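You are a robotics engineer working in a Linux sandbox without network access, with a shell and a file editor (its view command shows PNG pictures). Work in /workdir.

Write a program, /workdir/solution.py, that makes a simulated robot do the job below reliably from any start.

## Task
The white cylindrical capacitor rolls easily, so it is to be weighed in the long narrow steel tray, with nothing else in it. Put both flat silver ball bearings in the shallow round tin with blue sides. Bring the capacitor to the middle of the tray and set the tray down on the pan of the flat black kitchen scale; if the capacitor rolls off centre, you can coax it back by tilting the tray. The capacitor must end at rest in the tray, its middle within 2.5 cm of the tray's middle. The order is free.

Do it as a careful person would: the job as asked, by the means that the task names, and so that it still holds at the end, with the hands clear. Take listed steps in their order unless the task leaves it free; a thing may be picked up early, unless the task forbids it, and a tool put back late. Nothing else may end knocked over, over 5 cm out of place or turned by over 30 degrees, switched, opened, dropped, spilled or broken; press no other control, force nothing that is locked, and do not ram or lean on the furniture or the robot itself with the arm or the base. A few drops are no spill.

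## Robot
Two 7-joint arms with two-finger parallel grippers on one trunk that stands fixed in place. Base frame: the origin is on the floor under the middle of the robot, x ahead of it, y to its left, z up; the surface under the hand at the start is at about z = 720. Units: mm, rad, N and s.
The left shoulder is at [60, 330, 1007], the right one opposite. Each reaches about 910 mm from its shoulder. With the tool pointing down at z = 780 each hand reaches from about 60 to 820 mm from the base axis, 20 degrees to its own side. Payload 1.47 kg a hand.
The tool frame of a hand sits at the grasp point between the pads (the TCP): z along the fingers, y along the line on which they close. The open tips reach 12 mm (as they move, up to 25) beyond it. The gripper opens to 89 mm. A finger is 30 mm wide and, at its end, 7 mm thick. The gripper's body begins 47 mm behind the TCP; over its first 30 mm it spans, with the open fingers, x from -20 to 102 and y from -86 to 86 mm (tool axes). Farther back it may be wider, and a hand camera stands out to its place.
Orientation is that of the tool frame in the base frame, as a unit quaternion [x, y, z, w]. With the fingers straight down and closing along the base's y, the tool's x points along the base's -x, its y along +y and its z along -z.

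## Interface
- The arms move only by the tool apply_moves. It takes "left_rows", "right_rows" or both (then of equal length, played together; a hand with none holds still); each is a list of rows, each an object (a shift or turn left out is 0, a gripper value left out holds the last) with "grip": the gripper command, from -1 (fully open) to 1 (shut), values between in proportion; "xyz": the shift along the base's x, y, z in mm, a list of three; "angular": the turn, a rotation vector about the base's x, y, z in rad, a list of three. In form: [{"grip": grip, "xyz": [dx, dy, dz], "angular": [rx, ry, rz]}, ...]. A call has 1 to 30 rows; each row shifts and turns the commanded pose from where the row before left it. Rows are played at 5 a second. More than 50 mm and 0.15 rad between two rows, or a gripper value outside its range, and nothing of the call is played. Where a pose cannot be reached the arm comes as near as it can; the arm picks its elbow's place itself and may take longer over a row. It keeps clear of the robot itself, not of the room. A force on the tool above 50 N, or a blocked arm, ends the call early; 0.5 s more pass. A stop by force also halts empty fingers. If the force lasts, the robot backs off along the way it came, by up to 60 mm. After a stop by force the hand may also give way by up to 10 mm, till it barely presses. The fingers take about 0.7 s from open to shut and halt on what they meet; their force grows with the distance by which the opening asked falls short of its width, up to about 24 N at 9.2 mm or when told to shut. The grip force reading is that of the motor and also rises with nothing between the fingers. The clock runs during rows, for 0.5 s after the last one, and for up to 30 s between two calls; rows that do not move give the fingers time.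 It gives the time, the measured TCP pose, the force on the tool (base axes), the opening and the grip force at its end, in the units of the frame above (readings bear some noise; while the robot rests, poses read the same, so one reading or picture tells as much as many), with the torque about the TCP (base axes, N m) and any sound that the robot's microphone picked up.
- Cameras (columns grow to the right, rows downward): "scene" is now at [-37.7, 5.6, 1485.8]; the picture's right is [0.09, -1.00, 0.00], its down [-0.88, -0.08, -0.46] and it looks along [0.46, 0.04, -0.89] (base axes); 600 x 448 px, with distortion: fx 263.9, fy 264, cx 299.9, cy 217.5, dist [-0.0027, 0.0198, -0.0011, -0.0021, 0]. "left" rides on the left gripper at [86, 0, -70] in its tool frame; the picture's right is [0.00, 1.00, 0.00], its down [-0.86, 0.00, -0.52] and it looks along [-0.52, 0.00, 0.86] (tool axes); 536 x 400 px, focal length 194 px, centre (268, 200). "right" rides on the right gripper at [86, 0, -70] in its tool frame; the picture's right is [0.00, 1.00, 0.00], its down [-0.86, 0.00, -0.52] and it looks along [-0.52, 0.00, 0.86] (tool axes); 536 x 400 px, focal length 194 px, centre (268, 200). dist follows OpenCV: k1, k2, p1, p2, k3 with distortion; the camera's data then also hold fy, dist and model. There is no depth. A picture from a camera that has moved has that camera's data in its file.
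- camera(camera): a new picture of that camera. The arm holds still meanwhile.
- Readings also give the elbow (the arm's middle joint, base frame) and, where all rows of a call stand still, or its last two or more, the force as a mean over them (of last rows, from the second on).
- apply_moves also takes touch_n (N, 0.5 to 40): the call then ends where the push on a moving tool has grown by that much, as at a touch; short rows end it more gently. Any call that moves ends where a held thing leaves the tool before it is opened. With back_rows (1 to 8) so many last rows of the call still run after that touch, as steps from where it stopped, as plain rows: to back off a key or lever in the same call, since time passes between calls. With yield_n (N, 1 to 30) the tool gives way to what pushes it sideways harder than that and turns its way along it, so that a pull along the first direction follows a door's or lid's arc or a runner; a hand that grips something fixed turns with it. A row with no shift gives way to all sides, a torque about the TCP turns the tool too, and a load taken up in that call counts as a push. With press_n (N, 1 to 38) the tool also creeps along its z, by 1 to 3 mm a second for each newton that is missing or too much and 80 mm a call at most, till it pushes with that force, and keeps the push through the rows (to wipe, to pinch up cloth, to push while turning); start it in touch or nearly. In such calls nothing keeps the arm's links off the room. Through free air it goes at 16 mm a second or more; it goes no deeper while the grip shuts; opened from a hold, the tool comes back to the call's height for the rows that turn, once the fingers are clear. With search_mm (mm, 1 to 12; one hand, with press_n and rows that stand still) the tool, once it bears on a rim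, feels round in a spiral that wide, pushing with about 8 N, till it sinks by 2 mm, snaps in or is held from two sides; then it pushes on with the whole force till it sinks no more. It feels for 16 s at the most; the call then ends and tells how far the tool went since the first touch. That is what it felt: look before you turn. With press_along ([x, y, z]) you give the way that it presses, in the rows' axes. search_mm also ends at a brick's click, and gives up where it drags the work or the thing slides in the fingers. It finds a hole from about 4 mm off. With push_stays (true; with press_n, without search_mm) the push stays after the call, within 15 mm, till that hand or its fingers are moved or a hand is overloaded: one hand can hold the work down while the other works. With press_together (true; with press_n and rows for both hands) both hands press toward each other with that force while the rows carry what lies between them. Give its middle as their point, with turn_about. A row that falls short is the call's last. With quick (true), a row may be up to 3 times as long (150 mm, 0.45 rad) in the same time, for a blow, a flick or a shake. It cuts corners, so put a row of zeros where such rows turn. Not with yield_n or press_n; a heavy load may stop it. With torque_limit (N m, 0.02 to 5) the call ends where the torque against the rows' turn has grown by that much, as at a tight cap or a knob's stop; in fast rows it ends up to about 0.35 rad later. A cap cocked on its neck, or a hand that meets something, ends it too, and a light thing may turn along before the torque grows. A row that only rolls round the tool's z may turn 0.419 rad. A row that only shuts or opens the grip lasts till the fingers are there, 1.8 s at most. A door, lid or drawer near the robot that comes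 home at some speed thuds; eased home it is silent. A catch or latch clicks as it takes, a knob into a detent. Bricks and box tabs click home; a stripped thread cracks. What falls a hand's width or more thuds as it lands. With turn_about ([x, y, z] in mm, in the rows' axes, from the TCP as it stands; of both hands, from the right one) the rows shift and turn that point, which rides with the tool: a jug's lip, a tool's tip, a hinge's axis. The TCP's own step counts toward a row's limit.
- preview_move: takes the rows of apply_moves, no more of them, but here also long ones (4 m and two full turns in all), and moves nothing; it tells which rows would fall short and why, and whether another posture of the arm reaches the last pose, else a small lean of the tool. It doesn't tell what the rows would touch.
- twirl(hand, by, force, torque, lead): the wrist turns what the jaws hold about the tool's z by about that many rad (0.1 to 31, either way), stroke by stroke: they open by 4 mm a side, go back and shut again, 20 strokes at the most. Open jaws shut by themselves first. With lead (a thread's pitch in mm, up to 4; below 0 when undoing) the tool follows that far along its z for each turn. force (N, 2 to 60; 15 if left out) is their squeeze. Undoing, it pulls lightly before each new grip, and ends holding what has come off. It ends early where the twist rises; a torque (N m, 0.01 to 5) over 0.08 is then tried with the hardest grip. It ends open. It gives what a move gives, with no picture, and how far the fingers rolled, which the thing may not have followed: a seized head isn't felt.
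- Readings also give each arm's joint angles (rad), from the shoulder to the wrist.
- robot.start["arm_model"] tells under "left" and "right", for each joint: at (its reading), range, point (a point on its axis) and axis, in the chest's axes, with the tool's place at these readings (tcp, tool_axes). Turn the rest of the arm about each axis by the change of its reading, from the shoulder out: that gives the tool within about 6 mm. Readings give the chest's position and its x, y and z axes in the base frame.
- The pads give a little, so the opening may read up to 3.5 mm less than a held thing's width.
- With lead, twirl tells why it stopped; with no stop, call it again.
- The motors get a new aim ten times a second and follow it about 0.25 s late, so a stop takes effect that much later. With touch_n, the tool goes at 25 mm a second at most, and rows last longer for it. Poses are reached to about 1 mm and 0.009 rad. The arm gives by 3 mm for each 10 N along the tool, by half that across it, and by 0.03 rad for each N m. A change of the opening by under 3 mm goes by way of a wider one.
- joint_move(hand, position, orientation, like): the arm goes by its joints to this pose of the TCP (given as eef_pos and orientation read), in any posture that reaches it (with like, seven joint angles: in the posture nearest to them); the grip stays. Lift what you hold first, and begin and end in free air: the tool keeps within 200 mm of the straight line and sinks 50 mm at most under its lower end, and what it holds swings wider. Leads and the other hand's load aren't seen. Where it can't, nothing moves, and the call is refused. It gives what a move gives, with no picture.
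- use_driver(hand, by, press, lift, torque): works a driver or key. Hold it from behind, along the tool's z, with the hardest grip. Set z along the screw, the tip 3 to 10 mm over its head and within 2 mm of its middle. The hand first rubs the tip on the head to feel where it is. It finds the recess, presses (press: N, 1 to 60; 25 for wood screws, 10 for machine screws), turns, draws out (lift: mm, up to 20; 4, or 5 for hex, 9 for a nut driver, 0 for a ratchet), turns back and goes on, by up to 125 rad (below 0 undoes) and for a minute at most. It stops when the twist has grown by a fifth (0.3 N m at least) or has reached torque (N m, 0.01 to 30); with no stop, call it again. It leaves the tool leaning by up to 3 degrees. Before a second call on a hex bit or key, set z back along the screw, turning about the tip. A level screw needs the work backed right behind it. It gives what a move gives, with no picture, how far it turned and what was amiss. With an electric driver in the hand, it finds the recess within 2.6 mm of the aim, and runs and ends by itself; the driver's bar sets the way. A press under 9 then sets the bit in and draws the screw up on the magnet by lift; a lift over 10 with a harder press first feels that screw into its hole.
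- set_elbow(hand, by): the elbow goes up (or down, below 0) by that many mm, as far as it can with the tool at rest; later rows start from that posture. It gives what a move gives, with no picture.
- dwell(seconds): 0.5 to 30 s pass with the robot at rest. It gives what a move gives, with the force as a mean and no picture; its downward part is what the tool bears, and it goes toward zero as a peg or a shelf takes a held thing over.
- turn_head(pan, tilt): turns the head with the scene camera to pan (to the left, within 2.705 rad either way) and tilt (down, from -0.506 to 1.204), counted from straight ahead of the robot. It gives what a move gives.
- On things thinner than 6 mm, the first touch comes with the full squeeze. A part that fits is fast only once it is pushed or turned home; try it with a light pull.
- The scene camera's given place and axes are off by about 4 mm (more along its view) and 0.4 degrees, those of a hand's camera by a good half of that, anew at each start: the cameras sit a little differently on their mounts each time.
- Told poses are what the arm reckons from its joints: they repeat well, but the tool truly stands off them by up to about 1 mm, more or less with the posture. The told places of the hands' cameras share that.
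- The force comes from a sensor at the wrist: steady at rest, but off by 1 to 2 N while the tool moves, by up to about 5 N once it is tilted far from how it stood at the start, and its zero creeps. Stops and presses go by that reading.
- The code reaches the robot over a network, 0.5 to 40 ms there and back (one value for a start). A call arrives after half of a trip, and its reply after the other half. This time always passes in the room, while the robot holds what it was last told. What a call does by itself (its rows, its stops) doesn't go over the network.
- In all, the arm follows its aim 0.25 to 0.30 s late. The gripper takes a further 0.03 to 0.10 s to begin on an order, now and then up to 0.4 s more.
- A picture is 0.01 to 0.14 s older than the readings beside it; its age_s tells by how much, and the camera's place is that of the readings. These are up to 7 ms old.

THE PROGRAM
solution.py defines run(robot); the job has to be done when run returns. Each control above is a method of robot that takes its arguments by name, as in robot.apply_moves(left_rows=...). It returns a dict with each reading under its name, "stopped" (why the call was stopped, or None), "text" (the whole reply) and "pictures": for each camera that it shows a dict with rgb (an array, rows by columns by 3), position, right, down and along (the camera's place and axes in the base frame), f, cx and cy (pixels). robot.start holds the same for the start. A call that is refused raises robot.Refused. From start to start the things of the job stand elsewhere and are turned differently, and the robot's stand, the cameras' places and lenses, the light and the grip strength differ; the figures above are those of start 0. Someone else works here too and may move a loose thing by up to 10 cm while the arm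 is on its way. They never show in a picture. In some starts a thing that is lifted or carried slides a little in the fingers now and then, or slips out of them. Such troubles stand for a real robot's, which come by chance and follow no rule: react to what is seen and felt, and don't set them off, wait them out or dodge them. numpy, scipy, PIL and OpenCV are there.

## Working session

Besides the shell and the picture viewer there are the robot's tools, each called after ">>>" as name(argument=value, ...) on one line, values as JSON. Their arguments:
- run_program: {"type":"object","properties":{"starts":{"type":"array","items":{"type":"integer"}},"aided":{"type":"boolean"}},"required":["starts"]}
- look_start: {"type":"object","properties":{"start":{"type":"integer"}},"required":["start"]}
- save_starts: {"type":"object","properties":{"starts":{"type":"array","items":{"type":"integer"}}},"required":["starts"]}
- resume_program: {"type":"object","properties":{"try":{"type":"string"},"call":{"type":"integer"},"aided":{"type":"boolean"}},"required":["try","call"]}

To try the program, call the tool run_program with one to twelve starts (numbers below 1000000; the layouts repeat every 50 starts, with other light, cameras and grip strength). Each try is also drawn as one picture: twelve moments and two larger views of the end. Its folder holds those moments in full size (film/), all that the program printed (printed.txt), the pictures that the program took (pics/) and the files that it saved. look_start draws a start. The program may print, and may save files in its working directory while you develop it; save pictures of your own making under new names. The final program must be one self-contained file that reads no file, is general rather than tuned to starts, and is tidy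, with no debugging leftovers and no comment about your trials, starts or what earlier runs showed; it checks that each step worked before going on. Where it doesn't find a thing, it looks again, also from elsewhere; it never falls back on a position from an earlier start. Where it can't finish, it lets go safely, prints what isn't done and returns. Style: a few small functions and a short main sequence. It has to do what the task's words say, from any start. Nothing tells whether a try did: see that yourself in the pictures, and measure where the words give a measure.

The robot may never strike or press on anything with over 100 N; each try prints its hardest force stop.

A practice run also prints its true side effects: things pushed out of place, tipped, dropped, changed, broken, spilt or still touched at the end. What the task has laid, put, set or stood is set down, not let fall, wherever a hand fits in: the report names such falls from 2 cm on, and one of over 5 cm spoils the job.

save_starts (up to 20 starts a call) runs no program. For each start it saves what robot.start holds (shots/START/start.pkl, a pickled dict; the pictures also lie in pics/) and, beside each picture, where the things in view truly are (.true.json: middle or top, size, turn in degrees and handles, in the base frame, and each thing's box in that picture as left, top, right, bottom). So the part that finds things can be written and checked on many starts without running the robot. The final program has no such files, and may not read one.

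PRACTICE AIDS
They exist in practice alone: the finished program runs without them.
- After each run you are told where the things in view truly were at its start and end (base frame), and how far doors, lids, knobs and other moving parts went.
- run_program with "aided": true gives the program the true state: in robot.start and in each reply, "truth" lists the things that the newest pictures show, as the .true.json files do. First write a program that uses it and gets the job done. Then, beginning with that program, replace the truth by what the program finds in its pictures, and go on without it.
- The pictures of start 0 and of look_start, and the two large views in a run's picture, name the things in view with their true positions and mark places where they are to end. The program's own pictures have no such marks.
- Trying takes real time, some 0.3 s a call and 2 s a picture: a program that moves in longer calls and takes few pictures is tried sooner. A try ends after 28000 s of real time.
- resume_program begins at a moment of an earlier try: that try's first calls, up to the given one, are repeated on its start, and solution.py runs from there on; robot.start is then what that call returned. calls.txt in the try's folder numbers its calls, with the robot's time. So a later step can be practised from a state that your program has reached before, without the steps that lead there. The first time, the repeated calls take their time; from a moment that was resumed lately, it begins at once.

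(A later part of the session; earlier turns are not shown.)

View /workdir/v/a.png

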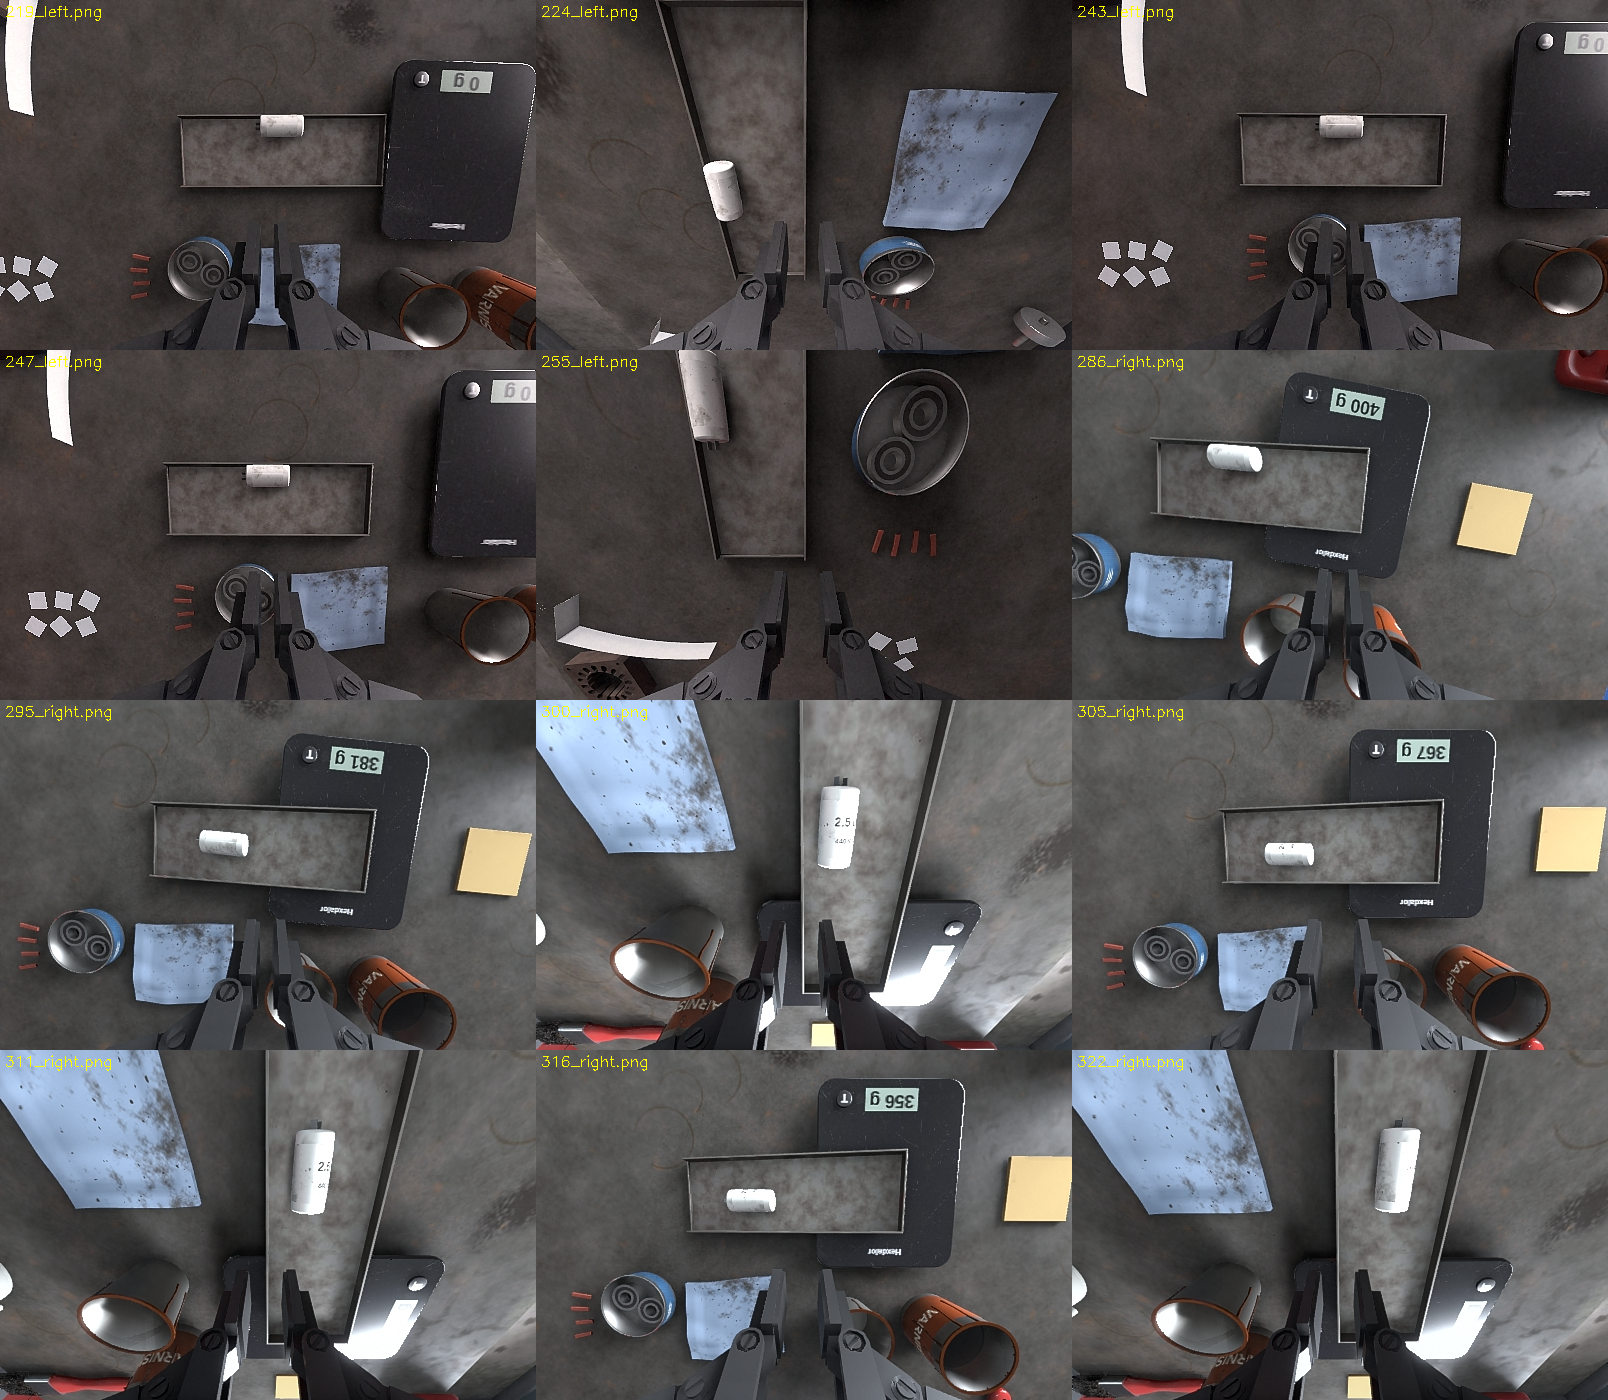

